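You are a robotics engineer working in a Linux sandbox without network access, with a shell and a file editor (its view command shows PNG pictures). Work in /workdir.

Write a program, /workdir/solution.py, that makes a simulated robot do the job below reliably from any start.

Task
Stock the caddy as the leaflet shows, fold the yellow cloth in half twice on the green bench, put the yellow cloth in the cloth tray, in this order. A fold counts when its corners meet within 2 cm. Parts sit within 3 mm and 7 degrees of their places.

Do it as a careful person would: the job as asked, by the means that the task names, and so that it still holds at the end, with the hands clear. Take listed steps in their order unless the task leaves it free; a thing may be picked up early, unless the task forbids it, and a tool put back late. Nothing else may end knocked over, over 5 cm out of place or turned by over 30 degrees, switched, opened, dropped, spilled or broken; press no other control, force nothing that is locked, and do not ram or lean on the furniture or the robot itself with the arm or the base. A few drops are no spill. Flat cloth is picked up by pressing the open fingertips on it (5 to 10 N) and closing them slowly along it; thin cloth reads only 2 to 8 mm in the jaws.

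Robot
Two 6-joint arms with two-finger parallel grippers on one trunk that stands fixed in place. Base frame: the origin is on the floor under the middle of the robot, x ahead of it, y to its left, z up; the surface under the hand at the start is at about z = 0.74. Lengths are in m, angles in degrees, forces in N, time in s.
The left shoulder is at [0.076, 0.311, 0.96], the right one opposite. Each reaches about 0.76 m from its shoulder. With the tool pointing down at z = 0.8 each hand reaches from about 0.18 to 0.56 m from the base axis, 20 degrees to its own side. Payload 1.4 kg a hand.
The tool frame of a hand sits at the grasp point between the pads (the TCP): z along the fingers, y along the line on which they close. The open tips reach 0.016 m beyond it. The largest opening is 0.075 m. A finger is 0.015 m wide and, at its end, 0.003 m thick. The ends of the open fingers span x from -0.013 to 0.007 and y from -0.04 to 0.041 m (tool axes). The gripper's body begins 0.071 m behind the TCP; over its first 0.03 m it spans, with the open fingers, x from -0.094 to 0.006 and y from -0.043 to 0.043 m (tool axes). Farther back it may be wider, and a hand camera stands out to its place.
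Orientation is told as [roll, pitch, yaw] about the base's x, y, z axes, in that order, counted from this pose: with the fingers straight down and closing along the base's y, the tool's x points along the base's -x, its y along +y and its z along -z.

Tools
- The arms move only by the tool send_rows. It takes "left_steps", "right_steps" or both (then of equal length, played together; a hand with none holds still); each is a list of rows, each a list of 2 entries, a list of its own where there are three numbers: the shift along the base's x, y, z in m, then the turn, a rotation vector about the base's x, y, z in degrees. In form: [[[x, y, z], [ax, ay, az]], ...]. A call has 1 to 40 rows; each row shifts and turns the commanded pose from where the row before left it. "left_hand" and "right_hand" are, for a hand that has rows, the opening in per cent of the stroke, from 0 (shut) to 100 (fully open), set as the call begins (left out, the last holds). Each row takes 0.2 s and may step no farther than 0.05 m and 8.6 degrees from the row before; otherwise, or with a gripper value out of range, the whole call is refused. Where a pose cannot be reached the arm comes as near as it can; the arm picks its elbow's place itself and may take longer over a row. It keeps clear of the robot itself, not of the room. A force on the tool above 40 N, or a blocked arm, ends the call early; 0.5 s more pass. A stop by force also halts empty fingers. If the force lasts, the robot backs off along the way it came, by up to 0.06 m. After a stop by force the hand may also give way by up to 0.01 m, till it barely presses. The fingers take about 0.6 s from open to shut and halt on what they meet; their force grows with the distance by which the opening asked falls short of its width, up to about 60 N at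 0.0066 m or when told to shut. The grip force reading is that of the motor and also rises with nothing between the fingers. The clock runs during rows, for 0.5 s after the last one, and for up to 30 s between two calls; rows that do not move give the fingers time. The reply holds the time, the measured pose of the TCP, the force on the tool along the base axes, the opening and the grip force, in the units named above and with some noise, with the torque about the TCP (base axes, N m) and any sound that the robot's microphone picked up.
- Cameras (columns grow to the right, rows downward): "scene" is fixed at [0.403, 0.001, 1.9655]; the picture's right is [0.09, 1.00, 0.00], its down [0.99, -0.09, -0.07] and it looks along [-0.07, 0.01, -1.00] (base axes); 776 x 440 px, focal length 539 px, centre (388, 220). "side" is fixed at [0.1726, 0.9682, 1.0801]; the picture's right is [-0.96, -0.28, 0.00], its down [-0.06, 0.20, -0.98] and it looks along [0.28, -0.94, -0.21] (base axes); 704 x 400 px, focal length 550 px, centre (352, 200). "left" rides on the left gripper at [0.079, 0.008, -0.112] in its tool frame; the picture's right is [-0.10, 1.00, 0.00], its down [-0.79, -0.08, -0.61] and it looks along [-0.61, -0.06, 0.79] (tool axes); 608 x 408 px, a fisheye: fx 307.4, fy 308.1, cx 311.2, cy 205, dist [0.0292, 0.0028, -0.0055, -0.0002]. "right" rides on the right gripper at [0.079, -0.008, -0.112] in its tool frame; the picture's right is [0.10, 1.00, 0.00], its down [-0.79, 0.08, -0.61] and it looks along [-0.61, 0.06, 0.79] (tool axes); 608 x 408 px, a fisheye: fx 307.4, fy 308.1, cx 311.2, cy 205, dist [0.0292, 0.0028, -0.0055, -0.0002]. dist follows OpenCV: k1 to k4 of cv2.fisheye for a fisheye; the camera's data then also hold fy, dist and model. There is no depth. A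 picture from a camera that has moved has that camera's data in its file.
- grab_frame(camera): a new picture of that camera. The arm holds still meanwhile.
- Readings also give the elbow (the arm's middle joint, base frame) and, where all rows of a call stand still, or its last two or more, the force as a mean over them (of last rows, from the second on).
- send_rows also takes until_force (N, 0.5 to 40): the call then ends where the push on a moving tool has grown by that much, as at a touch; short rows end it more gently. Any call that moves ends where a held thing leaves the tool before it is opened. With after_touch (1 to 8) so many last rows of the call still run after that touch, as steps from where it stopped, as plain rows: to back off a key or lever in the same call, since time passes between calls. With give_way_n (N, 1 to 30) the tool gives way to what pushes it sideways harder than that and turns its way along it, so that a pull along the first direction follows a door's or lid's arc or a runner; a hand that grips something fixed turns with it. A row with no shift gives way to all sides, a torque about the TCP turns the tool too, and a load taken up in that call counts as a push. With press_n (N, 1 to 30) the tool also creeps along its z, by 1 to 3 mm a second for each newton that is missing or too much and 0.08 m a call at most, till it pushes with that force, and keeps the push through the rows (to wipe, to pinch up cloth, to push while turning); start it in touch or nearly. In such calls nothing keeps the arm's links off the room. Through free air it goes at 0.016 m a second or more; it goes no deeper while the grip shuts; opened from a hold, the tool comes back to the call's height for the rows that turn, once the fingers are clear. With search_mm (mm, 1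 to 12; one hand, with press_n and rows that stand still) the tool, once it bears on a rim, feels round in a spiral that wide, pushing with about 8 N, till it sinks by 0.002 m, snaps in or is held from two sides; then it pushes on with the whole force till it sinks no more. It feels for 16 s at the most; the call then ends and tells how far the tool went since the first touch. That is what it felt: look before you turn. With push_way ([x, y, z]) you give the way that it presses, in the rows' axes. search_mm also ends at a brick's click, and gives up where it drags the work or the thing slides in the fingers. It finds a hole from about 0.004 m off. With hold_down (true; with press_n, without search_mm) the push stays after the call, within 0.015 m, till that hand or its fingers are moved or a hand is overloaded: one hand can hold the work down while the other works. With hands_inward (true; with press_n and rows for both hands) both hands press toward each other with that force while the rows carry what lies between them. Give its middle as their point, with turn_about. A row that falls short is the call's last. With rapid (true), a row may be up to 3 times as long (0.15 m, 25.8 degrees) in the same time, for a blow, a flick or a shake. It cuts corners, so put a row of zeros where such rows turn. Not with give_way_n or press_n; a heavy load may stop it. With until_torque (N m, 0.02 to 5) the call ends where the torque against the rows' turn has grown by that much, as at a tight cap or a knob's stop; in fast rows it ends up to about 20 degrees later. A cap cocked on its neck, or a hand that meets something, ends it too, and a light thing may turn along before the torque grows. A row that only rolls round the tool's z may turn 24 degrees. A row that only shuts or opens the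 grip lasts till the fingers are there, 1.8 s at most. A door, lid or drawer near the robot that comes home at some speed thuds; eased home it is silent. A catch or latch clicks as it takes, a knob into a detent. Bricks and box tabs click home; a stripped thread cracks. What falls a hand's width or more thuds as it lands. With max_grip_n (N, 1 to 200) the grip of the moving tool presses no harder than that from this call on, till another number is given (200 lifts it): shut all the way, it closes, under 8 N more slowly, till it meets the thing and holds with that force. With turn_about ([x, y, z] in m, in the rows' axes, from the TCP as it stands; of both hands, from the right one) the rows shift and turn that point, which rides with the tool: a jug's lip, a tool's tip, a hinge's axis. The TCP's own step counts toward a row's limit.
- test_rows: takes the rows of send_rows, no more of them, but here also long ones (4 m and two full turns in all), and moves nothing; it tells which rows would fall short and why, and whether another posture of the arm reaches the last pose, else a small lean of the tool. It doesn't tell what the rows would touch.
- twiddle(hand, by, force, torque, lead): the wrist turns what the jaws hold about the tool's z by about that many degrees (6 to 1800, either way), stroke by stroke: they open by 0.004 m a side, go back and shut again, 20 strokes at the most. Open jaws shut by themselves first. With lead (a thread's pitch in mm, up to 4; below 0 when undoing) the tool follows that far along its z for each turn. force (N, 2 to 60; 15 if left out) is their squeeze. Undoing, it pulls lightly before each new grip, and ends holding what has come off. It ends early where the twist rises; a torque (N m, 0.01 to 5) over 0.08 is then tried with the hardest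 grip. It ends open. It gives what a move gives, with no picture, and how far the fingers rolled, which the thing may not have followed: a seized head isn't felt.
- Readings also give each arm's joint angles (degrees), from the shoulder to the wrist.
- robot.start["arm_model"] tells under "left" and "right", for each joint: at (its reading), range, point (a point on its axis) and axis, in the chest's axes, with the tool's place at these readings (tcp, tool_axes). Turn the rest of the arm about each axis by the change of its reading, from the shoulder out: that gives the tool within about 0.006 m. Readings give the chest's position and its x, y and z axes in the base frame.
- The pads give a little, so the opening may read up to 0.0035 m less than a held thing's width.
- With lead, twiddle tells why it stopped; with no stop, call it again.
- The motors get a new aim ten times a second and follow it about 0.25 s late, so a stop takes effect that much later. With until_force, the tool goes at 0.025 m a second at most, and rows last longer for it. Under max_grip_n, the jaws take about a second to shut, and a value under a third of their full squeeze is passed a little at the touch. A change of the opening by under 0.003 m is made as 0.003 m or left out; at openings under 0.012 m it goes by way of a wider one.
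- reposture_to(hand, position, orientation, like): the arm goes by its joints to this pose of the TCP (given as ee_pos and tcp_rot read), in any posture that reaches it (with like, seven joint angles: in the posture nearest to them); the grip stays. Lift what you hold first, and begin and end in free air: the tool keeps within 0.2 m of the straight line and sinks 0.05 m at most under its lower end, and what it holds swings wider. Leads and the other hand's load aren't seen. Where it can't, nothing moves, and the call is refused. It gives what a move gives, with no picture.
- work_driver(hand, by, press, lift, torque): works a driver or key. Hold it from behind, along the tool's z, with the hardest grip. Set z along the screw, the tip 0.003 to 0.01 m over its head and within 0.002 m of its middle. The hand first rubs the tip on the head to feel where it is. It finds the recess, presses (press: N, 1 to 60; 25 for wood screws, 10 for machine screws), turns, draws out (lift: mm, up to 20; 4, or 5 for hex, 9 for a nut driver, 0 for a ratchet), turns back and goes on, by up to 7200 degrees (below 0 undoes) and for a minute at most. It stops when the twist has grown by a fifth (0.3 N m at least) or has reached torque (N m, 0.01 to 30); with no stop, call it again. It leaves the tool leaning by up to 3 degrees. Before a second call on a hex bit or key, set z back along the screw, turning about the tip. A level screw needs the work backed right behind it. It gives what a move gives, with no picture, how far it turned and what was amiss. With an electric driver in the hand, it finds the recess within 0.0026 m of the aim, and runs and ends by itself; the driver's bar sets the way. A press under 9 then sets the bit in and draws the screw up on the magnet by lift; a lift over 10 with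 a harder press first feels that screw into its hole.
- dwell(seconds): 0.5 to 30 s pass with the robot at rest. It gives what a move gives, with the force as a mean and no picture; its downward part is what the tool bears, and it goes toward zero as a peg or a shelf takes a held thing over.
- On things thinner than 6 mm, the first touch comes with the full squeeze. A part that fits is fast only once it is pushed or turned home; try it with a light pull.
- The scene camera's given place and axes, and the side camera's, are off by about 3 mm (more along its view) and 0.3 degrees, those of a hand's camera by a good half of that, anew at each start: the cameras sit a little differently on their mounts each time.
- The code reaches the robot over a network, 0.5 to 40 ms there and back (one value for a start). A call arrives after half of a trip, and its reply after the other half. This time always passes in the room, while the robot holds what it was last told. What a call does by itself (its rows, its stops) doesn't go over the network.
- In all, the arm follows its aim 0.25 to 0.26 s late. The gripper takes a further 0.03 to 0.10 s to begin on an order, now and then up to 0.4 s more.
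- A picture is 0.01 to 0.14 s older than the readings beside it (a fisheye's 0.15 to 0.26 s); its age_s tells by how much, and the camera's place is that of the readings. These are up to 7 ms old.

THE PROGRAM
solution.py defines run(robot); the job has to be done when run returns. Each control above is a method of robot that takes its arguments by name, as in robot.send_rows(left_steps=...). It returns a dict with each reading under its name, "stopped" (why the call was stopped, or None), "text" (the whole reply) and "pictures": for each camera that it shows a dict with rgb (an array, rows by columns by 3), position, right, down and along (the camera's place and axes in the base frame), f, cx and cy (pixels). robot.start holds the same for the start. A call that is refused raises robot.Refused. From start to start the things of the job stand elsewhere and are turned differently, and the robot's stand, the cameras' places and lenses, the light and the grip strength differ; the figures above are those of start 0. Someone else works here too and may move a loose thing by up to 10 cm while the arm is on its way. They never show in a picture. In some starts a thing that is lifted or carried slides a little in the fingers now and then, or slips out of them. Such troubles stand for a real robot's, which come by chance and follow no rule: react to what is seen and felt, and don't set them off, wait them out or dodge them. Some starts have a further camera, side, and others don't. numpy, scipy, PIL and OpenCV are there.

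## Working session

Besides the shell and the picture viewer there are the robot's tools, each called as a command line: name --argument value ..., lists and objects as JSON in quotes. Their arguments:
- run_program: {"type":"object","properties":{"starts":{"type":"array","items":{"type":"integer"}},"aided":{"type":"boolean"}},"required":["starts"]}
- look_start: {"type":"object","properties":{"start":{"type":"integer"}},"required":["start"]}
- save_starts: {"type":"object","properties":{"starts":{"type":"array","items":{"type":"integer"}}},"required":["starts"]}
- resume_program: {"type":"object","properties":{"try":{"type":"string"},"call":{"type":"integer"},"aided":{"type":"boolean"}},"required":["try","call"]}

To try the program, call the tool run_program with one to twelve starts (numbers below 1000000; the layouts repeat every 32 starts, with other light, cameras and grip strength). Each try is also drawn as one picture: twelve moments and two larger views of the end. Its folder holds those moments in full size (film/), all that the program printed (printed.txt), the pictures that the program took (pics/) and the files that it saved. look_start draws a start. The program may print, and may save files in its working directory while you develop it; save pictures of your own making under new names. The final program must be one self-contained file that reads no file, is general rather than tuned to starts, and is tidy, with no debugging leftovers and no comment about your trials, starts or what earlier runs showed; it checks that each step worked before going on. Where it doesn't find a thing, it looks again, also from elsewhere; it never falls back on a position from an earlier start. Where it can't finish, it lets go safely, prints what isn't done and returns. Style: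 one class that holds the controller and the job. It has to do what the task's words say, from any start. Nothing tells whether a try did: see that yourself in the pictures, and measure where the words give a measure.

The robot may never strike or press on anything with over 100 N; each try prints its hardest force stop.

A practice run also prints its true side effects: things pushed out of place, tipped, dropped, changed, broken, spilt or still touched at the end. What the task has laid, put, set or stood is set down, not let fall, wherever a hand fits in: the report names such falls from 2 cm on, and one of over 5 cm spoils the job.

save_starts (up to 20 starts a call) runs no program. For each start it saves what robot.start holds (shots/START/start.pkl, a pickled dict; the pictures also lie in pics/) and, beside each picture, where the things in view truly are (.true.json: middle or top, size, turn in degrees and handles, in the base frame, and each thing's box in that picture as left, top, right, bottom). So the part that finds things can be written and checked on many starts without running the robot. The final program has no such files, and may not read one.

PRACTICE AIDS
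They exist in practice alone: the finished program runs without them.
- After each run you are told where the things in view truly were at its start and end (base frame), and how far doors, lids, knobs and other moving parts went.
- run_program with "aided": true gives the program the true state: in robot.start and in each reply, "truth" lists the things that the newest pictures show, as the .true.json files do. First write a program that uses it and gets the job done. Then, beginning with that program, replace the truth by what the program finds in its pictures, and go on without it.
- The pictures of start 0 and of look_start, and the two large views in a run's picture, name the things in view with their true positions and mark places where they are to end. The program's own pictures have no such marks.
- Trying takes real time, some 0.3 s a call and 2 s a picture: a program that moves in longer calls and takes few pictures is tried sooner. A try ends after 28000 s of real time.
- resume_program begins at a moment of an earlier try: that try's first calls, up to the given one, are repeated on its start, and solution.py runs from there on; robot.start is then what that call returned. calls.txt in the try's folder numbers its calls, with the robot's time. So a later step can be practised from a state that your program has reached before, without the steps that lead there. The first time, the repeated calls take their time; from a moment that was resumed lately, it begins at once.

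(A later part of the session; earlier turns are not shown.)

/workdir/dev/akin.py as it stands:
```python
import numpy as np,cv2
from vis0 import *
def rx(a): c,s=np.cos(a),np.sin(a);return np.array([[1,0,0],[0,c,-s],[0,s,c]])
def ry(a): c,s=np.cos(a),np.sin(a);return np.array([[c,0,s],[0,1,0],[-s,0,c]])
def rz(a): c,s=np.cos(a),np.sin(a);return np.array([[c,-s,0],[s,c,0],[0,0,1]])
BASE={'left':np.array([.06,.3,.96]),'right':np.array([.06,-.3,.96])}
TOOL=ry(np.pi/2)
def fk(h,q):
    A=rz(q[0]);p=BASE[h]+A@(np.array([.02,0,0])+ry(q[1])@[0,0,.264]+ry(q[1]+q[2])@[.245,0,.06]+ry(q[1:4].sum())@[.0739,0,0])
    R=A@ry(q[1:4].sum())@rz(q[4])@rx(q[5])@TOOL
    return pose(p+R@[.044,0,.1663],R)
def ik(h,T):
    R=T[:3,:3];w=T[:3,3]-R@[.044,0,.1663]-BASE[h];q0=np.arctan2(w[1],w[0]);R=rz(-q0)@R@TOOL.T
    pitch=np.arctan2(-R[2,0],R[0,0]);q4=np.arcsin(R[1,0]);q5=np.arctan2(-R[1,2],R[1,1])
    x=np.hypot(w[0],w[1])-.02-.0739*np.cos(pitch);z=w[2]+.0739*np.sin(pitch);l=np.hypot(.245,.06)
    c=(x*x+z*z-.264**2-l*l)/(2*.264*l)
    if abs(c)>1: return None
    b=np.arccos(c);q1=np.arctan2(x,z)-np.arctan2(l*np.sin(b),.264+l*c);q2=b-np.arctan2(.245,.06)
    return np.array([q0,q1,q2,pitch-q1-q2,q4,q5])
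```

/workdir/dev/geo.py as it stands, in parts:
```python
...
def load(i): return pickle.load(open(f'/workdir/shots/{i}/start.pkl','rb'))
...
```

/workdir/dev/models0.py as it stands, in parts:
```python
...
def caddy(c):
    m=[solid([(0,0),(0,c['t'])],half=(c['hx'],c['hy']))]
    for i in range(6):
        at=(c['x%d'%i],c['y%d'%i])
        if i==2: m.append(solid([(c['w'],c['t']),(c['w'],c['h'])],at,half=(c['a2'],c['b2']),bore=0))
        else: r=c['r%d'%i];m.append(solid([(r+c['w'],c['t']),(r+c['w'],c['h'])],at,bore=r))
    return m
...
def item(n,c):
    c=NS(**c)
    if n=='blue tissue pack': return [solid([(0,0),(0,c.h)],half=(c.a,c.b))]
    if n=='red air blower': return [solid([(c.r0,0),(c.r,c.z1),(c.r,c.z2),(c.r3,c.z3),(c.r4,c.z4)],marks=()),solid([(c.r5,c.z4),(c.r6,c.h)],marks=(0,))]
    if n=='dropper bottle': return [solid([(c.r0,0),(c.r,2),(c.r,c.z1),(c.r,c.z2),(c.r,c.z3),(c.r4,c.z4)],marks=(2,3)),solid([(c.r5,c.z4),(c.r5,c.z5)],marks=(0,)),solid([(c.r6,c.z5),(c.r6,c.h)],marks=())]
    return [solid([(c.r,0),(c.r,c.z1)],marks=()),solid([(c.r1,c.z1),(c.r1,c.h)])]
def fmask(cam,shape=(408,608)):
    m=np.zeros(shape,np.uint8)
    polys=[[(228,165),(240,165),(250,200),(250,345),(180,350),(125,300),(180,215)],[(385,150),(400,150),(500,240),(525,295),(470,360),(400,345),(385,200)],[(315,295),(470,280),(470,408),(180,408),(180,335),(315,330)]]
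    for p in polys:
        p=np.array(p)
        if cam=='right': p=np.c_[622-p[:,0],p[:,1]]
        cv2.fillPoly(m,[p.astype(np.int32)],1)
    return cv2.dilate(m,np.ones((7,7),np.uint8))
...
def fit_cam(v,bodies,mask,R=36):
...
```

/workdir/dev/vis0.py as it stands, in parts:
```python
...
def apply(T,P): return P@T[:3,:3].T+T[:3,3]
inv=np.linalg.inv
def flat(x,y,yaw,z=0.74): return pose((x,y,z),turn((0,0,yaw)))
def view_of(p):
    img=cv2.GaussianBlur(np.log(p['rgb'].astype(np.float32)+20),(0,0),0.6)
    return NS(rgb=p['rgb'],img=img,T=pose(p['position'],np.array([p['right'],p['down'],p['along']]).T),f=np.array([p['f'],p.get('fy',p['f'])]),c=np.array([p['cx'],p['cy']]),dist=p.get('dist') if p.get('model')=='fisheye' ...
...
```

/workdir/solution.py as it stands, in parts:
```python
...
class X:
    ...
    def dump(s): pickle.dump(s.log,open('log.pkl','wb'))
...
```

View /workdir/v/a.png

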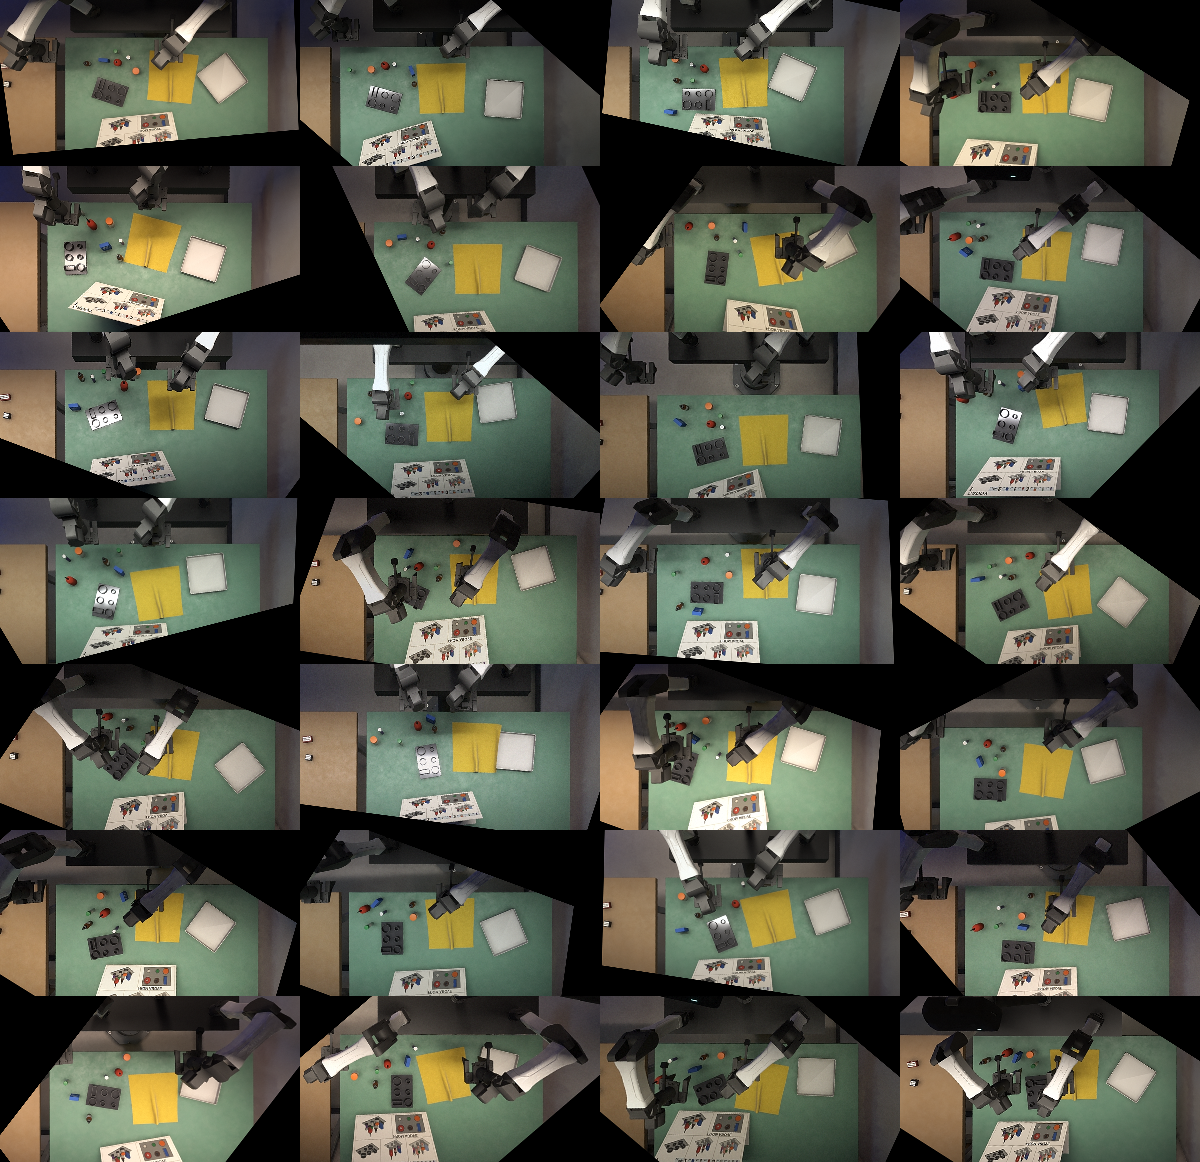

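```bash
cd /workdir/dev; cat > e3.py <<'E'
import numpy as np,cv2,pickle,time
from scipy.spatial.transform import Rotation as Rot
np.set_printoptions(precision=2,suppress=True,linewidth=200)
def pose(p=(0,0,0),R=None):
    T=np.eye(4);T[:3,3]=p
    if R is not None:T[:3,:3]=R
    return T
E
sed -n '3,$p' akin.py >> e3.py
cat >> e3.py <<'E'
R0=np.diag([-1.,1,-1]);D=np.radians(1)
def rd(r,h): return pose(r[h+'_ee_pos'],Rot.from_euler('xyz',r[h+'_tcp_rot'],degrees=True).as_matrix()@R0)
def row(A,B): return [list(B[:3,3]-A[:3,3]),list(np.degrees(Rot.from_matrix(B[:3,:3]@A[:3,:3].T).as_rotvec()))]
def run(robot):
    log=[];h='left';rng=np.random.default_rng(0)
    try:
        T=pose((.42,.26,.88),ry(-20*D)@R0)
        print(robot.start['left_ee_pos'],robot.start['left_tcp_rot'],robot.start['text'][:1500])
        r=robot.reposture_to(hand=h,position=list(T[:3,3]),orientation=[0,-20,0]);print(r['text'])
        cmd=ik(h,T);q=ik(h,rd(r,h));print('after reposture',(q-cmd)/D)
        def go(qs,hold=0,pic=False,tag=''):
            nonlocal cmd,q
            rows=[];c0=cmd
            for c in qs: rows.append(row(fk(h,cmd),fk(h,c)));cmd=c
            r=robot.send_rows(left_steps=rows+[[[0,0,0],[0,0,0]]]*hold);q0=q;q=ik(h,rd(r,h))
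            p=robot.grab_frame(camera=h)['pictures'][h] if pic else None
            log.append((cmd.copy(),q,r,p,tag));print(tag,'dc',(cmd-c0)/D,'dq',(q-q0)/D,'lag',(q-cmd)/D,r['stopped'] or '')
        base=cmd.copy()
        for sg in (1,-1):
            go([base+sg*2*D*np.array([1,1,-1,1,1,1])],pic=True,tag='big')
            go([cmd],tag='rest');go([cmd],hold=4,tag='rest')
        for sg in (1,-1):
            for k in range(10): go([cmd+sg*D*np.array([.2,.35,-.3,.25,.2,.2])],hold=1,pic=True,tag='creep')
        w=np.array([.35,1,.75,.55,.3,.4])*D;lag={1:-w.copy(),-1:w.copy()}
        for k in range(24):
            d=rng.normal(size=6)*D*[.6,.6,.6,1,1,1];sg=np.sign(d);want=q+d
            go([want-np.where(sg>0,lag[1],lag[-1])],hold=1,pic=True,tag='fine');print('     err',(q-want)/D)
            for s in (1,-1):
                m=(sg==s)&((q-want+d)*sg>.1*D);lag[s][m]=(q-cmd)[m]
        res=[];t=time.time()
        for k in range(260):
            p=np.array([rng.uniform(.16,.45),rng.uniform(-.15,.6),rng.choice([.76,.8,.9,1.])]);G=pose(p,rz(rng.uniform(-100,100)*D)@ry(-rng.uniform(0,55)*D)@R0);g=ik(h,G)
            if g is None or (abs(g[3:])>[85*D,85*D,115*D]).any() or abs(g[0])>140*D or not -80*D<g[1]<115*D or not -62*D<g[2]<83*D: continue
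            qs=np.linspace(cmd,g,13);r=robot.test_rows(left_steps=[row(fk(h,a),fk(h,b)) for a,b in zip(qs,qs[1:])]);res.append((qs,r))
        print(len(res),time.time()-t);print({k:v for k,v in res[0][1].items() if k!='truth'});pickle.dump(res,open('reach.pkl','wb'))
    finally: pickle.dump(log,open('log.pkl','wb'))
E
cp e3.py ../solution.py
```

```text
(no output)
```

run_program --starts '[0]' --aided true

```text
start 0: the program ran to its end; ended at 55 s after 309 calls; force stops 0; side effects: none; picture: runs/007_start0/film.png
truly, at the start (base frame, m): caddy middle [0.508, 0.238, 0.757], turned 108.0 degrees; blue tissue pack middle [0.32, 0.267, 0.775], turned -176.0 degrees; red air blower middle [0.333, 0.189, 0.797], turned 102.0 degrees; dropper bottle middle [0.339, 0.366, 0.787], turned -124.0 degrees; purple inspection torch middle [0.305, 0.123, 0.775], turned 41.0 degrees; swab tube middle [0.27, 0.195, 0.779], turned -106.0 degrees; finger cot jar middle [0.382, 0.081, 0.77], turned 83.0 degrees; yellow cloth middle [0.419, -0.131, 0.742], its own corners [[0.257, 0.002, 0.741], [0.287, -0.293, 0.741], [0.579, -0.248, 0.741], [0.553, 0.018, 0.741]], 95% lying open; green bench top [0.58, -0.1, 0.74], turned 90.0 degrees; cloth tray top [0.423, -0.43, 0.744], turned 53.0 degrees
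truly, at the end (base frame, m): caddy middle [0.526, 0.187, 0.757], turned 110.0 degrees; blue tissue pack middle [0.32, 0.267, 0.775], turned -176.0 degrees; red air blower middle [0.333, 0.189, 0.797], turned 102.0 degrees; dropper bottle middle [0.339, 0.366, 0.787], turned -124.0 degrees; purple inspection torch middle [0.305, 0.123, 0.775], turned 41.0 degrees; swab tube middle [0.27, 0.195, 0.779], turned -106.0 degrees; finger cot jar middle [0.382, 0.081, 0.77], turned 83.0 degrees; yellow cloth middle [0.419, -0.131, 0.742], its own corners [[0.257, 0.002, 0.741], [0.287, -0.293, 0.741], [0.579, -0.248, 0.741], [0.553, 0.018, 0.741]], 95% lying open; green bench top [0.58, -0.1, 0.74], turned 90.0 degrees; cloth tray top [0.423, -0.43, 0.744], turned 53.0 degrees; caddy leaflet middle [0.743, 0.067, 0.873], turned -96.0 degrees
5   0.79 -0.54  0.53 -0.36  0.39] 
     err [ 0.05  0.56 -0.69 -0.17  0.34  0.16]
fine dc [ 1.55  2.11  0.38 -2.2   0.05  1.5 ] dq [ 0.9   0.66  0.39 -2.19 -0.09  1.07] lag [-0.15 -0.67 -0.53  0.55 -0.5  -0.04] 
     err [-0.05 -0.14  0.01  0.02 -0.14  0.39]
fine dc [ 0.6  -1.82  1.09 -1.32 -1.72  0.94] dq [ 0.55 -0.23  1.23 -1.2  -0.81  0.61] lag [-0.21  0.93 -0.39  0.67  0.41 -0.36] 
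     err [-0.06  0.14  0.14  0.12 -0.15 -0.32]
fine dc [ 0.03  2.79  0.11 -0.63 -0.38 -1.68] dq [ 0.05  1.26  0.23 -0.98 -0.41 -0.91] lag [-0.19 -0.61 -0.28  0.33  0.38  0.41] 
     err [ 0.02  0.06  0.11 -0.34 -0.03  0.18]
fine dc [-1.45  0.38  0.35  1.69 -0.75  2.46] dq [-0.88  0.37  0.23  0.91 -0.75  1.71] lag [ 0.39 -0.61 -0.4  -0.45  0.39 -0.34] 
     err [-0.11 -0.01 -0.12 -0.38  0.01  0.02]
fine dc [-0.17  0.94 -0.85 -1.51  0.99  1.03] dq [-0.38  1.27 -0.23 -0.27  0.44  0.78] lag [ 0.18 -0.29  0.22  0.79 -0.17 -0.6 ] 
     err [-0.21  0.32  0.03  0.47  0.19 -0.26]
fine dc [ 0.48 -1.57 -0.8  -1.4   0.5   0.99] dq [ 0.26 -0.2  -0.7  -1.31  0.38  1.3 ] lag [-0.05  1.08  0.33  0.88 -0.29 -0.29] 
     err [ 0.16  0.15  0.11  0.09 -0.12  0.31]
fine dc [-0.32 -0.64  1.25 -1.28 -1.39  0.62] dq [-0.19 -1.06  0.5  -1.88 -0.98  0.66] lag [ 0.09  0.67 -0.43  0.28  0.12 -0.26] 
     err [-0.09 -0.41 -0.03 -0.6  -0.27  0.04]
fine dc [-1.35  1.19 -1.1   0.84 -0.08  0.2 ] dq [-1.22  0.1  -0.3   0.62  0.04  0.17] lag [ 0.22 -0.42  0.37  0.06  0.24 -0.29] 
     err [ 0.13 -0.13  0.05  0.51  0.12 -0.03]
fine dc [ 0.68 -1.55  1.65  0.73  1.37  1.16] dq [ 0.31 -0.37  1.04  0.17  0.73  1.04] lag [-0.15  0.75 -0.24 -0.5  -0.4  -0.41] 
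     err [-0.11  0.08  0.19 -0.56 -0.12 -0.12]
fine dc [ 0.47  1.55  0.05 -2.2  -0.66 -1.58] dq [ 0.18  0.06  0.14 -1.24 -0.04 -0.78] lag [-0.45 -0.73 -0.14  0.46  0.22  0.4 ] 
     err [-0.3  -0.45  0.1   0.18  0.1  -0.01]
fine dc [-1.52 -0.29 -0.86 -1.03 -0.94  1.07] dq [-0.72  0.1  -0.1  -1.05 -0.91  0.43] lag [ 0.35 -0.34  0.61  0.44  0.25 -0.24] 
     err [ 0.13 -0.05  0.24 -0.02  0.13  0.16]
fine dc [ 1.02  0.79 -0.01  1.99  2.05  1.15] dq [ 0.3   0.32 -0.12  1.18  1.62  0.85] lag [-0.37 -0.81  0.51 -0.37 -0.19 -0.54] 
     err [ 0.08 -0.47 -0.11  0.13  0.22 -0.3 ]
fine dc [-2.14  0.74  0.85  0.42  0.37  0.38] dq [-1.62  0.8   0.2   0.2   0.26  0.28] lag [ 0.15 -0.76 -0.15 -0.59 -0.3  -0.64] 
     err [-0.2   0.06 -0.01 -0.22 -0.11 -0.1 ]
212 42.2195303440094
{'stopped': None, 'text': 'every row is in reach', 'every row is in reach': '', 'pictures': {}}
```

```bash
cd /workdir/dev; head -90 ../runs/007_start0/printed.txt | cut -c1-220; python3 - <<'E'
import pickle,numpy as np
log=pickle.load(open('../runs/007_start0/log.pkl','rb'))
print([ (r['time'],[t['centre'] for t in r['truth'] if t['name']=='caddy']) for c,q,r,p,t in log][:12])
res=pickle.load(open('../runs/007_start0/reach.pkl','rb'))
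import collections,re
print(collections.Counter(re.sub(r'[\d.]+','N',r['text']) for q,r in res).most_common(12))
E
```

```text
[0.2565, 0.469, 1.0182] [0.8, -0.3, 0.1] time: 0.0
left_ee_pos: [0.2565, 0.469, 1.0182]
left_tcp_rot: [0.8, -0.3, 0.1]
left_ft_force: [0.3, 0.5, -0.6]
left_wrist_torque: [-0.04, 0.0, 0.02]
left_finger_gap: 0.0749
left_grip_force: 0.0
left_joint angles: [-34.8, 4.7, 0.0, 90.9, 83.7, 90.5, -34.6]
left_elbow: [0.0939, 0.3239, 1.223]
right_ee_pos: [0.2591, -0.082, 1.0142]
right_tcp_rot: [0.3, 0.2, 0.3]
right_ft_force: [0.0, 1.0, -0.1]
right_wrist_torque: [-0.03, 0.02, 0.02]
right_finger_gap: 0.0749
right_grip_force: 0.0
right_joint angles: [41.7, 12.4, 0.0, 83.0, 84.5, 89.6, 41.4]
right_elbow: [0.1171, -0.249, 1.2179]
chest position: [0.0001, 0.0001, 0.96]
chest axes: [[1.0, 0.0004, 0.0], [-0.0004, 1.0, 0.0], [0.0, 0.0, 1.0]]
time: 1.2
left_ee_pos: [0.423, 0.2591, 0.8862]
left_tcp_rot: [-0.4, -20.9, -0.1]
left_ft_force: [1.7, -0.7, 2.2]
left_wrist_torque: [0.02, 0.07, -0.04]
left_finger_gap: 0.0749
left_grip_force: 0.1
left_joint angles: [6.5, 14.2, 0.0, 110.4, 34.6, 91.9, 6.0]
left_elbow: [0.1441, 0.2899, 1.2159]
right_ee_pos: [0.2592, -0.0823, 1.0142]
right_tcp_rot: [0.4, 0.2, 0.2]
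right_ft_force: [0.6, -0.2, -0.1]
right_wrist_torque: [-0.01, -0.03, 0.03]
right_finger_gap: 0.0749
right_grip_force: 0.0
right_joint angles: [41.7, 12.4, 0.0, 83.0, 84.5, 89.6, 41.4]
right_elbow: [0.1171, -0.249, 1.2179]
chest position: [0.0001, 0.0, 0.96]
chest axes: [[1.0, -0.0001, 0.0], [0.0001, 1.0, 0.0], [0.0, 0.0, 1.0]]
after reposture [ 0.05 -0.61 -0.56  0.23 -0.36  0.18]
big dc [ 2.  2. -2.  2.  2.  2.] dq [ 1.54  2.29 -0.85  1.63  1.87  1.15] lag [-0.41 -0.33  0.6  -0.14 -0.48 -0.66] 
rest dc [0. 0. 0. 0. 0. 0.] dq [ 0.08  0.   -0.03  0.02 -0.03  0.08] lag [-0.33 -0.32  0.57 -0.12 -0.51 -0.58] 
rest dc [0. 0. 0. 0. 0. 0.] dq [ 0.03 -0.02  0.05 -0.12 -0.    0.03] lag [-0.29 -0.35  0.62 -0.24 -0.51 -0.55] 
big dc [-4. -4.  4. -4. -4. -4.] dq [-3.48 -2.87  2.81 -3.02 -3.22 -3.16] lag [ 0.23  0.78 -0.58  0.73  0.27  0.29] 
rest dc [0. 0. 0. 0. 0. 0.] dq [-0.02 -0.18  0.24 -0.16  0.02 -0.01] lag [ 0.21  0.6  -0.33  0.57  0.29  0.28] 
rest dc [0. 0. 0. 0. 0. 0.] dq [-0.01  0.03 -0.07  0.03  0.   -0.01] lag [ 0.2   0.64 -0.4   0.6   0.3   0.26] 
creep dc [ 0.2   0.35 -0.3   0.25  0.2   0.2 ] dq [ 0.09  0.02  0.02 -0.04 -0.03  0.08] lag [ 0.08  0.31 -0.08  0.31  0.06  0.14] 
creep dc [ 0.2   0.35 -0.3   0.25  0.2   0.2 ] dq [ 0.08  0.06  0.    0.05  0.09 -0.02] lag [-0.04  0.02  0.22  0.11 -0.04 -0.08] 
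creep dc [ 0.2   0.35 -0.3   0.25  0.2   0.2 ] dq [-0.04 -0.03  0.03 -0.07  0.19  0.06] lag [-0.28 -0.37  0.55 -0.2  -0.05 -0.22] 
creep dc [ 0.2   0.35 -0.3   0.25  0.2   0.2 ] dq [ 0.23  0.01 -0.04  0.03 -0.05  0.13] lag [-0.25 -0.71  0.82 -0.43 -0.3  -0.3 ] 
creep dc [ 0.2   0.35 -0.3   0.25  0.2   0.2 ] dq [ 0.07  0.5  -0.5   0.23  0.11  0.15] lag [-0.37 -0.56  0.61 -0.45 -0.39 -0.35] 
creep dc [ 0.2   0.35 -0.3   0.25  0.2   0.2 ] dq [ 0.29  0.33 -0.43  0.33  0.07  0.26] lag [-0.29 -0.59  0.48 -0.37 -0.52 -0.29] 
creep dc [ 0.2   0.35 -0.3   0.25  0.2   0.2 ] dq [ 0.08  0.05 -0.04  0.06  0.57  0.07] lag [-0.41 -0.88  0.74 -0.56 -0.15 -0.41] 
creep dc [ 0.2   0.35 -0.3   0.25  0.2   0.2 ] dq [ 0.37  0.69 -0.57  0.59 -0.05  0.41] lag [-0.24 -0.54  0.47 -0.22 -0.4  -0.21] 
creep dc [ 0.2   0.35 -0.3   0.25  0.2   0.2 ] dq [0.25 0.09 0.01 0.02 0.1  0.24] lag [-0.18 -0.8   0.77 -0.45 -0.5  -0.17] 
creep dc [ 0.2   0.35 -0.3   0.25  0.2   0.2 ] dq [ 0.23  0.35 -0.   -0.08  0.56  0.3 ] lag [-0.16 -0.8   1.07 -0.78 -0.13 -0.07] 
creep dc [-0.2  -0.35  0.3  -0.25 -0.2  -0.2 ] dq [-0.26 -0.   -0.18  0.28 -0.06 -0.15] lag [-0.22 -0.46  0.59 -0.25  0.01 -0.03] 
creep dc [-0.2  -0.35  0.3  -0.25 -0.2  -0.2 ] dq [ 0.16 -0.01  0.01 -0.03 -0.22  0.06] lag [ 0.14 -0.12  0.3  -0.03 -0.01  0.23] 
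creep dc [-0.2  -0.35  0.3  -0.25 -0.2  -0.2 ] dq [-0.12 -0.02  0.05 -0.04 -0.09 -0.01] lag [0.23 0.22 0.05 0.18 0.1  0.41] 
creep dc [-0.2  -0.35  0.3  -0.25 -0.2  -0.2 ] dq [-0.21  0.01 -0.08  0.08  0.03 -0.38] lag [ 0.22  0.57 -0.33  0.51  0.33  0.23] 
creep dc [-0.2  -0.35  0.3  -0.25 -0.2  -0.2 ] dq [-0.3  -0.1   0.15 -0.36  0.04 -0.27] lag [ 0.12  0.83 -0.48  0.4   0.57  0.16] 
creep dc [-0.2  -0.35  0.3  -0.25 -0.2  -0.2 ] dq [-0.04 -0.41  0.21 -0.07 -0.52 -0.12] lag [ 0.28  0.76 -0.57  0.58  0.25  0.24] 
creep dc [-0.2  -0.35  0.3  -0.25 -0.2  -0.2 ] dq [-0.28 -0.28  0.22 -0.15  0.06 -0.34] lag [ 0.2   0.84 -0.65  0.68  0.5   0.09] 
creep dc [-0.2  -0.35  0.3  -0.25 -0.2  -0.2 ] dq [-0.2  -0.54  0.66 -0.6  -0.54  0.02] lag [ 0.2   0.65 -0.29  0.33  0.16  0.32] 
creep dc [-0.2  -0.35  0.3  -0.25 -0.2  -0.2 ] dq [-0.15 -0.02  0.03 -0.02  0.02 -0.33] lag [ 0.25  0.98 -0.56  0.57  0.38  0.19] 
creep dc [-0.2  -0.35  0.3  -0.25 -0.2  -0.2 ] dq [-0.33 -0.43  0.3  -0.18 -0.   -0.38] lag [ 0.13  0.9  -0.56  0.63  0.58  0.01] 
fine dc [ 0.55 -0.18  0.57  1.29 -0.26  0.77] dq [ 0.22 -0.3   0.81  0.16 -0.44  0.36] lag [-0.2   0.78 -0.33 -0.5   0.39 -0.4 ] 
     err [ 0.15 -0.22  0.42  0.05  0.09 -0.  ]
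fine dc [ 0.78  2.34 -1.5  -2.31 -0.62  0.04] dq [ 0.68  1.11 -0.85 -0.96 -0.77  0.2 ] lag [-0.31 -0.46  0.33  0.85  0.24 -0.25] 
     err [-0.11  0.54 -0.42  0.3  -0.15  0.15]
fine dc [-2.05 -1.37 -0.75 -0.73 -0.54 -0.96] dq [-1.63  0.04 -0.76 -0.88 -0.28 -0.69] lag [0.12 0.94 0.32 0.7  0.51 0.03] 
     err [-0.23  0.17 -0.01 -0.15  0.27 -0.37]
fine dc [ 0.67  2.03 -0.08  2.57 -0.67  0.63] dq [ 0.34  0.42 -0.2   1.74 -0.65  0.3 ] lag [-0.21 -0.67  0.19 -0.12  0.53 -0.3 ] 
     err [ 0.1  -0.21 -0.13  0.37  0.02 -0.05]
fine dc [ 0.54  0.06 -0.45 -1.75 -0.46  0.22] dq [ 0.53  0.1  -0.01 -1.19 -0.67  0.08] lag [-0.22 -0.63  0.63  0.43  0.32 -0.44] 
     err [-0.01  0.04  0.44 -0.27 -0.21 -0.14]
fine dc [-0.95 -1.53  0.34  1.1   0.84  0.22] dq [-0.28 -0.15  0.11  0.29  0.12  0.38] lag [ 0.44  0.75  0.4  -0.37 -0.4  -0.27] 
     err [ 0.33 -0.03  0.21 -0.25 -0.1   0.03]
fine dc [-0.39 -0.08  1.2   1.49 -1.98  1.51] dq [-0.3  -0.6   0.96  1.44 -1.47  1.7 ] lag [ 0.54  0.22  0.16 -0.43  0.11 -0.09] 
     err [ 0.1  -0.52  0.49 -0.06 -0.22  0.19]
fine dc [ 1.57  1.36  0.16 -1.18  1.96  1.96] dq [ 1.02  0.2   0.07 -0.62  1.16  1.93] lag [-0.01 -0.94  0.07  0.13 -0.7  -0.12] 
     err [ 0.22 -0.27 -0.09 -0.3  -0.3  -0.03]
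fine dc [ 1.08  0.79  0.13 -1.21 -0.81  0.66] dq [ 0.98  1.3   0.05 -0.63 -0.08  0.35] lag [-0.1  -0.43 -0.01  0.71  0.03 -0.43] 
     err [-0.1   0.51 -0.17  0.58 -0.07 -0.31]
fine dc [-1.42  0.24  0.09  1.83 -1.26 -1.12] dq [-0.86  0.14 -0.07  1.05 -0.73 -0.47] lag [ 0.45 -0.53 -0.17 -0.07  0.56  0.23] 
     err [-0.09 -0.1  -0.32  0.36  0.45  0.2 ]
fine dc [-0.26 -1.46  0.72 -1.27  1.59 -0.26] dq [-0.22 -0.14  0.35 -0.67  0.67 -0.1 ] lag [ 0.5   0.79 -0.54  0.53 -0.36  0.39] 
     err [ 0.05  0.56 -0.69 -0.17  0.34  0.16]
fine dc [ 1.55  2.11  0.38 -2.2   0.05  1.5 ] dq [ 0.9   0.66  0.39 -2.19 -0.09  1.07] lag [-0.15 -0.67 -0.53  0.55 -0.5  -0.04] 
     err [-0.05 -0.14  0.01  0.02 -0.14  0.39]
fine dc [ 0.6  -1.82  1.09 -1.32 -1.72  0.94] dq [ 0.55 -0.23  1.23 -1.2  -0.81  0.61] lag [-0.21  0.93 -0.39  0.67  0.41 -0.36] 
[(1.9, [[0.508, 0.238, 0.757]]), (2.7, [[0.508, 0.238, 0.757]]), (4.2, [[0.508, 0.238, 0.757]]), (5.1, [[0.508, 0.238, 0.757]]), (5.9, [[0.508, 0.238, 0.757]]), (7.4, [[0.508, 0.238, 0.757]]), (8.3, [[0.508, 0.238, 0.757]]), (9.4, [[0.508, 0.238, 0.757]]), (10.4, [[0.508, 0.238, 0.757]]), (11.3, [[0.508, 0.238, 0.757]]), (12.3, [[0.508, 0.238, 0.757]]), (13.3, [[0.508, 0.238, 0.757]])]
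[('every row is in reach', 158), ('left hand would fall short: row N, N, N, N, N, N (row N: the arm would meet the other arm; short by N m and N degrees; no clear posture reaches the last pose from here)', 5), ('left hand would fall short: row N, N (row N: the arm would meet the other arm; short by N m and N degrees; no clear posture reaches the last pose from here; it does with the tool turned by [-N, N, -N] degrees about the base axes)', 3), ('left hand would fall short: row N, N, N (row N: the arm would meet the other arm; short by N m and N degrees; no clear posture reaches the last pose from here; it does with the tool turned by [-N, -N, -N] degrees about the base axes)', 3), ('left hand would fall short: row N (row N: the arm would meet the other arm; short by N m and N degrees; no clear posture reaches the last pose from here; it does with the tool turned by [-N, N, -N] degrees about the base axes)', 3), ("left hand would fall short: row N, N, N (row N: the arm would meet the robot's body; short by N m and N degrees; no clear posture reaches the last pose from here)", 3), ("left hand would fall short: row N, N (row N: the arm would meet the robot's body; short by N m and N degrees; no clear posture reaches the last pose from here; it does with the tool turned by [-N, N, -N] degrees about the base axes)", 3), ("left hand would fall short: row N (row N: the arm would meet the robot's body; short by N m and N degrees; no clear posture reaches the last pose from here; it does with the tool turned by [-N, N, N] degrees about the base axes)", 2), ('left hand would fall short: row N, N, N, N (row N: the arm would meet the other arm; short by N m and N degrees; no clear posture reaches the last pose from here; it does with the tool turned by [-N, N, -N] degrees about the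 base axes)', 2), ('left hand would fall short: row N, N, N, N, N (row N: the arm would meet the other arm; short by N m and N degrees; no clear posture reaches the last pose from here)', 2), ("left hand would fall short: row N, N, N (row N: the arm would meet the robot's body; short by N m and N degrees; no clear posture reaches the last pose from here; it does with the tool turned by [-N, N, -N] degrees about the base axes)", 2), ("left hand would fall short: row N (row N: the arm would meet the robot's body; short by N m and N degrees; no clear posture reaches the last pose from here; it does with the tool turned by [-N, N, -N] degrees about the base axes)", 2)]
```

```bash
cd /workdir/dev; cat > an7.py <<'E'
from models0 import *;from akin import *;import pickle
np.set_printoptions(precision=2,suppress=True,linewidth=220,formatter={'float':lambda x:'%6.2f'%x})
D=np.radians(1)
log=pickle.load(open('../runs/007_start0/log.pkl','rb'));V,PAR=pickle.load(open('V1.pkl','rb'));h='left'
out=[];E=None
for c,q,r,p,tag in log:
    cad=[t for t in r['truth'] if t['name']=='caddy'][0]['centre']
    if p is None: continue
    bodies=[((caddy(k) if n=='caddy' else item(n,k)),flat(k['X']/1000,k['Y']/1000,np.radians(k['A']))) for n,k in PAR.items() if n!='caddy' or cad[0]==.508]
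    v=view_of(p);T0=v.T.copy();M=inv(fk(h,q))@T0
    if E is not None: v.T=T0@E
    res=fit_cam(v,bodies,fmask(h),R=36 if E is None else 6);E=inv(T0)@v.T
    ql=ik(h,v.T@inv(M));out.append((c,q,ql))
    tip=lambda q:apply(fk(h,q),np.array([0,0,.05]))*1000
    print(tag[:3],cad[0],'%.2f %.2f'%res[:2],'cmd',(c-log[0][0])/D,'link-motor',(ql-q)/D,'tip cmd',tip(c)-tip(log[0][0]),'motor',tip(q)-tip(log[0][1]),'link',tip(ql)-tip(out[0][2]))
pickle.dump(out,open('an7.pkl','wb'))
E
python3 an7.py; python3 - <<'E'
import pickle
log=pickle.load(open('/workdir/runs/007_start0/log.pkl','rb'))
for c,q,r,p,t in log[6:16]: print(r['left_joint angles'],r['left_ft_force'],r['left_ee_pos'],p['position'],p['along'])
E
```

```text
big 0.508 0.73 0.53 cmd [  0.00   0.00   0.00   0.00   0.00   0.00] link-motor [  0.54  -0.11  -0.61   1.31  -2.01  -0.03] tip cmd [  0.00   0.00   0.00] motor [  0.00   0.00   0.00] link [  0.00   0.00   0.00]
big 0.508 0.72 0.52 cmd [ -4.00  -4.00   4.00  -4.00  -4.00  -4.00] link-motor [  0.96   0.41  -1.25   1.93  -1.63   0.24] tip cmd [ -2.19 -44.64   8.49] motor [ -0.49 -36.90   6.62] link [ -0.02 -32.38   6.27]
cre 0.508 0.72 0.53 cmd [ -3.80  -3.65   3.70  -3.75  -3.80  -3.80] link-motor [  0.98   0.21  -1.02   1.68  -1.78   0.15] tip cmd [ -1.87 -42.43   7.55] motor [ -0.61 -36.50   6.55] link [ -0.03 -32.49   6.54]
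cre 0.508 0.73 0.51 cmd [ -3.60  -3.30   3.40  -3.50  -3.60  -3.60] link-motor [  0.86   0.10  -0.96   1.59  -1.83   0.19] tip cmd [ -1.56 -40.22   6.61] motor [ -0.89 -35.58   6.12] link [ -0.19 -32.52   6.55]
cre 0.508 0.72 0.52 cmd [ -3.40  -2.95   3.10  -3.25  -3.40  -3.40] link-motor [  0.91   0.12  -0.92   1.60  -1.84   0.13] tip cmd [ -1.26 -38.00   5.68] motor [ -0.61 -35.13   6.24] link [ -0.24 -31.82   6.28]
cre 0.508 0.72 0.53 cmd [ -3.20  -2.60   2.80  -3.00  -3.20  -3.20] link-motor [  0.61   0.14  -0.97   1.67  -1.71  -0.03] tip cmd [ -0.98 -35.78   4.74] motor [ -0.31 -33.70   6.34] link [ -0.23 -31.94   6.43]
cre 0.508 0.71 0.54 cmd [ -3.00  -2.25   2.50  -2.75  -3.00  -3.00] link-motor [  0.57   0.12  -0.99   1.68  -1.69  -0.07] tip cmd [ -0.72 -33.56   3.81] motor [  0.93 -32.86   5.57] link [  1.10 -31.35   5.89]
cre 0.508 0.73 0.52 cmd [ -2.80  -1.90   2.20  -2.50  -2.80  -2.80] link-motor [  0.64   0.13  -0.95   1.61  -1.80   0.01] tip cmd [ -0.48 -31.34   2.88] motor [  1.77 -30.59   5.41] link [  2.03 -28.94   5.52]
cre 0.508 0.72 0.52 cmd [ -2.60  -1.55   1.90  -2.25  -2.60  -2.60] link-motor [  0.58   0.16  -0.93   1.56  -1.76  -0.02] tip cmd [ -0.25 -29.12   1.95] motor [  1.97 -27.86   5.19] link [  2.30 -26.53   5.07]
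cre 0.508 0.72 0.53 cmd [ -2.40  -1.20   1.60  -2.00  -2.40  -2.40] link-motor [  0.56   0.09  -0.89   1.56  -1.70  -0.10] tip cmd [ -0.03 -26.89   1.02] motor [  1.60 -25.22   3.18] link [  1.74 -23.86   3.27]
cre 0.508 0.73 0.52 cmd [ -2.20  -0.85   1.30  -1.75  -2.20  -2.20] link-motor [  0.54   0.06  -0.93   1.66  -1.66  -0.16] tip cmd [  0.17 -24.67   0.10] motor [  1.52 -22.94   2.55] link [  1.53 -21.64   2.91]
cre 0.508 0.72 0.54 cmd [ -2.00  -0.50   1.00  -1.50  -2.00  -2.00] link-motor [  0.48   0.13  -1.08   1.77  -1.51  -0.22] tip cmd [  0.35 -22.44  -0.82] motor [  1.55 -19.06   0.49] link [  1.90 -17.68   0.98]
cre 0.508 0.72 0.53 cmd [ -2.20  -0.85   1.30  -1.75  -2.20  -2.20] link-motor [  0.80   0.21  -1.05   1.72  -1.60  -0.01] tip cmd [  0.17 -24.67   0.10] motor [  1.17 -21.08   1.16] link [  1.61 -17.78   1.11]
cre 0.508 0.72 0.52 cmd [ -2.40  -1.20   1.60  -2.00  -2.40  -2.40] link-motor [  0.69   0.14  -0.97   1.66  -1.61  -0.03] tip cmd [ -0.03 -26.89   1.02] motor [  1.27 -20.82   1.16] link [  1.55 -18.24   1.21]
cre 0.508 0.72 0.54 cmd [ -2.60  -1.55   1.90  -2.25  -2.60  -2.60] link-motor [  0.98   0.19  -1.01   1.67  -1.74   0.17] tip cmd [ -0.25 -29.12   1.95] motor [  1.07 -21.94   1.06] link [  1.61 -17.80   0.99]
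cre 0.508 0.72 0.54 cmd [ -2.80  -1.90   2.20  -2.50  -2.80  -2.80] link-motor [  1.02   0.26  -1.00   1.58  -1.72   0.11] tip cmd [ -0.48 -31.34   2.88] motor [  1.07 -23.47   1.36] link [  1.88 -19.10   0.90]
cre 0.508 0.72 0.52 cmd [ -3.00  -2.25   2.50  -2.75  -3.00  -3.00] link-motor [  0.96   0.28  -1.06   1.68  -1.64   0.10] tip cmd [ -0.72 -33.56   3.81] motor [  1.82 -25.66   1.55] link [  2.46 -21.32   1.16]
cre 0.508 0.72 0.53 cmd [ -3.20  -2.60   2.80  -3.00  -3.20  -3.20] link-motor [  0.95   0.26  -1.08   1.74  -1.63   0.11] tip cmd [ -0.98 -35.78   4.74] motor [  1.38 -27.95   3.12] link [  1.93 -23.64   2.94]
cre 0.508 0.72 0.52 cmd [ -3.40  -2.95   3.10  -3.25  -3.40  -3.40] link-motor [  1.00   0.22  -1.04   1.70  -1.68   0.10] tip cmd [ -1.26 -38.00   5.68] motor [  1.05 -29.81   3.88] link [  1.64 -25.37   3.77]
cre 0.508 0.73 0.54 cmd [ -3.60  -3.30   3.40  -3.50  -3.60  -3.60] link-motor [  0.87   0.22  -1.03   1.72  -1.42   0.06] tip cmd [ -1.56 -40.22   6.61] motor [  0.36 -33.09   4.51] link [  0.81 -28.52   4.34]
cre 0.508 0.73 0.53 cmd [ -3.80  -3.65   3.70  -3.75  -3.80  -3.80] link-motor [  1.04   0.18  -0.93   1.65  -1.71   0.16] tip cmd [ -1.87 -42.43   7.55] motor [  0.17 -34.22   4.52] link [  0.47 -29.51   4.22]
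cre 0.508 0.72 0.52 cmd [ -4.00  -4.00   4.00  -4.00  -4.00  -4.00] link-motor [  0.94   0.17  -0.96   1.68  -1.66   0.13] tip cmd [ -2.19 -44.64   8.49] motor [ -0.28 -36.66   5.91] link [ -0.01 -32.45   5.77]
fin 0.508 0.75 0.51 cmd [ -3.45  -4.18   4.57  -2.71  -4.26  -3.23] link-motor [  0.75   0.19  -1.02   1.70  -1.69   0.13] tip cmd [-11.52 -40.02   5.21] motor [ -5.77 -35.80   3.51] link [ -5.41 -33.01   3.62]
fin 0.508 0.71 0.52 cmd [ -2.67  -1.84   3.07  -5.02  -4.88  -3.19] link-motor [  0.68   0.14  -0.99   1.73  -1.67   0.06] tip cmd [  5.17 -39.40   0.88] motor [  2.44 -35.24   2.02] link [  2.57 -32.82   2.27]
fin 0.508 0.74 0.51 cmd [ -4.72  -3.20   2.32  -5.76  -5.43  -4.16] link-motor [  0.79   0.10  -0.67   1.64  -1.36  -0.13] tip cmd [ 13.84 -57.71  14.85] motor [  9.70 -48.99   6.84] link [  8.54 -44.37   5.65]
fin 0.508 0.73 0.50 cmd [ -4.05  -1.17   2.25  -3.19  -6.09  -3.53] link-motor [  0.56  -0.02  -0.95   1.74  -1.49  -0.07] tip cmd [ -2.17 -52.58  -0.87] motor [  1.56 -47.59   3.33] link [  1.60 -45.26   4.41]
fin 0.508 0.73 0.52 cmd [ -3.51  -1.12   1.80  -4.94  -6.55  -3.31] link-motor [  0.56   0.04  -0.94   1.75  -1.47  -0.09] tip cmd [  9.67 -52.20   3.09] motor [  7.49 -47.33   4.19] link [  7.34 -44.96   4.86]
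fin 0.508 0.73 0.52 cmd [ -4.45  -2.64   2.15  -3.84  -5.71  -3.09] link-motor [  0.90   0.05  -0.77   1.52  -1.58  -0.11] tip cmd [  4.68 -54.62   9.66] motor [  5.38 -48.19   4.20] link [  5.51 -43.94   4.16]
fin 0.508 0.73 0.51 cmd [ -4.84  -2.72   3.34  -2.35  -7.69  -1.57] link-motor [  1.04   0.18  -1.02   1.51  -1.28  -0.03] tip cmd [-12.17 -60.90   2.70] motor [ -8.01 -52.42   1.81] link [ -6.06 -46.53   2.35]
fin 0.508 0.72 0.53 cmd [ -3.27  -1.36   3.50  -3.52  -5.73   0.39] link-motor [  0.63   0.12  -0.96   1.64  -1.82   0.03] tip cmd [ -7.22 -42.29  -5.90] motor [ -3.77 -40.37   0.47] link [ -3.50 -38.93   0.98]
fin 0.508 0.71 0.54 cmd [ -2.19  -0.57   3.63  -4.73  -6.54   1.04] link-motor [  0.79   0.12  -0.96   1.62  -1.85   0.19] tip cmd [ -3.26 -38.20 -10.19] motor [ -2.99 -33.98  -7.24] link [ -2.44 -31.54  -6.73]
fin 0.508 0.72 0.52 cmd [ -3.61  -0.33   3.72  -2.90  -7.79  -0.08] link-motor [  1.19   0.15  -1.05   1.72  -1.69   0.23] tip cmd [-15.95 -51.46 -13.35] motor [ -9.47 -41.92  -8.53] link [ -8.31 -36.34  -7.69]
fin 0.508 0.71 0.53 cmd [ -3.87  -1.79   4.44  -4.17  -6.21  -0.33] link-motor [  1.07   0.20  -0.96   1.66  -1.84   0.19] tip cmd [-10.30 -48.16  -7.18] motor [ -8.02 -41.06  -8.93] link [ -7.52 -36.77  -8.87]
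fin 0.508 0.71 0.54 cmd [ -2.32   0.32   4.82  -6.38  -6.16   1.16] link-motor [  0.67   0.13  -1.01   1.66  -1.78   0.06] tip cmd [ -5.44 -37.21 -20.08] motor [ -0.43 -35.60 -12.90] link [  0.24 -33.78 -12.32]
fin 0.508 0.72 0.54 cmd [ -1.71  -1.50   5.91  -7.70  -7.87   2.10] link-motor [  0.80   0.29  -1.00   1.65  -1.86   0.14] tip cmd [ -2.03 -39.40 -12.46] motor [ -2.22 -34.36 -16.21] link [ -1.77 -31.94 -16.57]
fin 0.508 0.72 0.53 cmd [ -1.68   1.29   6.02  -8.33  -8.25   0.42] link-motor [  0.80  -0.21  -0.91   1.53  -1.80   0.25] tip cmd [ -7.32 -41.34 -29.58] motor [ -2.48 -36.25 -24.04] link [ -0.57 -33.65 -21.59]
fin 0.508 0.72 0.53 cmd [ -3.14   1.67   6.37  -6.64  -9.00   2.88] link-motor [  1.26   0.08  -0.88   1.52  -1.79  -0.00] tip cmd [-21.20 -50.01 -34.79] motor [-10.90 -42.48 -28.11] link [ -9.44 -37.10 -27.47]
fin 0.514 0.82 0.48 cmd [ -3.31   2.61   5.53  -8.15  -8.01   3.91] link-motor [  1.12  -0.00  -0.78   1.69  -1.72   0.11] tip cmd [ -9.73 -48.14 -35.84] motor [-11.61 -42.62 -34.74] link [-11.58 -37.66 -34.28]
fin 0.526 0.84 0.46 cmd [ -2.83   1.05   4.72  -9.55  -7.51   4.90] link-motor [  0.88   0.27  -0.73   1.39  -2.06   0.09] tip cmd [  8.22 -44.63 -20.79] motor [  1.18 -40.16 -29.26] link [  1.16 -37.80 -30.58]
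fin 0.526 0.78 0.51 cmd [ -3.15   0.40   5.97 -10.83  -8.89   5.52] link-motor [  1.10   0.17  -0.83   1.45  -1.98   0.11] tip cmd [  6.39 -51.40 -21.17] motor [  9.20 -45.72 -22.76] link [ 10.15 -41.52 -23.14]
fin 0.526 0.81 0.48 cmd [ -4.50   1.59   4.87 -10.00  -8.97   5.72] link-motor [  1.21   0.14  -0.77   1.45  -1.97   0.15] tip cmd [  5.08 -60.62 -24.24] motor [  6.54 -53.42 -22.59] link [  7.33 -48.42 -23.03]
fin 0.526 0.82 0.49 cmd [ -3.82   0.04   6.52  -9.27  -7.61   6.89] link-motor [  0.82   0.26  -0.77   1.35  -1.99   0.06] tip cmd [ -4.03 -48.47 -23.76] motor [  0.41 -46.80 -25.79] link [  0.82 -44.65 -26.95]
fin 0.526 0.82 0.47 cmd [ -3.35   1.59   6.57 -11.47  -8.26   5.30] link-motor [  0.87   0.08  -0.74   1.41  -2.04   0.20] tip cmd [  2.24 -49.91 -31.18] motor [  5.46 -47.10 -25.47] link [  5.90 -44.62 -25.76]
fin 0.526 0.80 0.50 cmd [ -4.87   1.30   5.71 -12.50  -9.21   6.38] link-motor [  1.18   0.16  -0.77   1.48  -1.91   0.11] tip cmd [ 11.68 -64.67 -23.54] motor [  9.57 -55.84 -24.17] link [ 10.17 -50.70 -24.92]
fin 0.526 0.81 0.50 cmd [ -3.85   2.09   5.70 -10.52  -7.15   7.53] link-motor [  0.83   0.23  -0.83   1.44  -2.06   0.08] tip cmd [  2.70 -47.48 -31.45] motor [  5.35 -46.28 -27.41] link [  5.78 -44.25 -28.33]
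fin 0.526 0.83 0.48 cmd [ -5.99   2.83   6.55 -10.09  -6.78   7.91] link-motor [  1.12   0.13  -0.73   1.26  -1.99   0.09] tip cmd [ -9.94 -58.03 -40.62] motor [ -1.12 -54.97 -33.69] link [  0.16 -50.85 -34.31]
[8.4, 13.5, 0.0, 112.5, 32.9, 90.6, 7.9] [1.6, 0.5, 0.8] [0.4163, 0.2432, 0.8813] [0.3016 0.2559 0.9568] [ 0.85   -0.0928 -0.5186]
[8.2, 13.5, 0.0, 112.5, 33.0, 90.6, 7.9] [-4.9, 0.3, -0.7] [0.4161, 0.244, 0.8809] [0.3018 0.2564 0.9566] [ 0.8494 -0.0901 -0.5201]
[8.3, 13.5, 0.0, 112.5, 33.0, 90.8, 7.9] [-2.1, 0.0, -0.1] [0.4163, 0.2443, 0.881] [0.3019 0.2563 0.9569] [ 0.8499 -0.0882 -0.5195]
[8.1, 13.5, 0.0, 112.5, 33.0, 90.8, 7.8] [-2.4, 0.0, 0.2] [0.4166, 0.2457, 0.8811] [0.3022 0.2576 0.9569] [ 0.8502 -0.0869 -0.5192]
[8.0, 14.0, 0.0, 112.0, 33.2, 90.8, 7.6] [-3.8, 0.1, -0.3] [0.418, 0.2464, 0.8804] [0.304  0.258  0.9565] [ 0.8482 -0.086  -0.5226]
[7.7, 14.4, 0.0, 111.5, 33.6, 90.9, 7.3] [-3.4, -0.4, -0.6] [0.419, 0.2485, 0.8803] [0.3052 0.2597 0.9571] [ 0.8459 -0.084  -0.5266]
[7.6, 14.5, 0.0, 111.4, 33.7, 91.5, 7.2] [-3.5, 0.0, -0.7] [0.4192, 0.2507, 0.8801] [0.3055 0.261  0.9573] [ 0.8464 -0.0751 -0.5272]
[7.3, 15.1, 0.0, 110.9, 34.1, 91.5, 6.8] [-3.0, -0.1, -0.1] [0.4194, 0.2532, 0.8783] [0.3068 0.2632 0.9564] [ 0.8403 -0.0741 -0.537 ]
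[7.0, 15.3, 0.0, 110.9, 34.2, 91.6, 6.6] [-3.6, -0.4, -0.4] [0.4194, 0.2553, 0.8777] [0.307  0.2648 0.9559] [ 0.839  -0.0709 -0.5395]
[6.8, 15.6, 0.0, 110.9, 34.2, 92.1, 6.3] [-2.8, 0.4, -0.1] [0.4196, 0.2586, 0.8757] [0.307  0.2668 0.9547] [ 0.8373 -0.0628 -0.5431]
```

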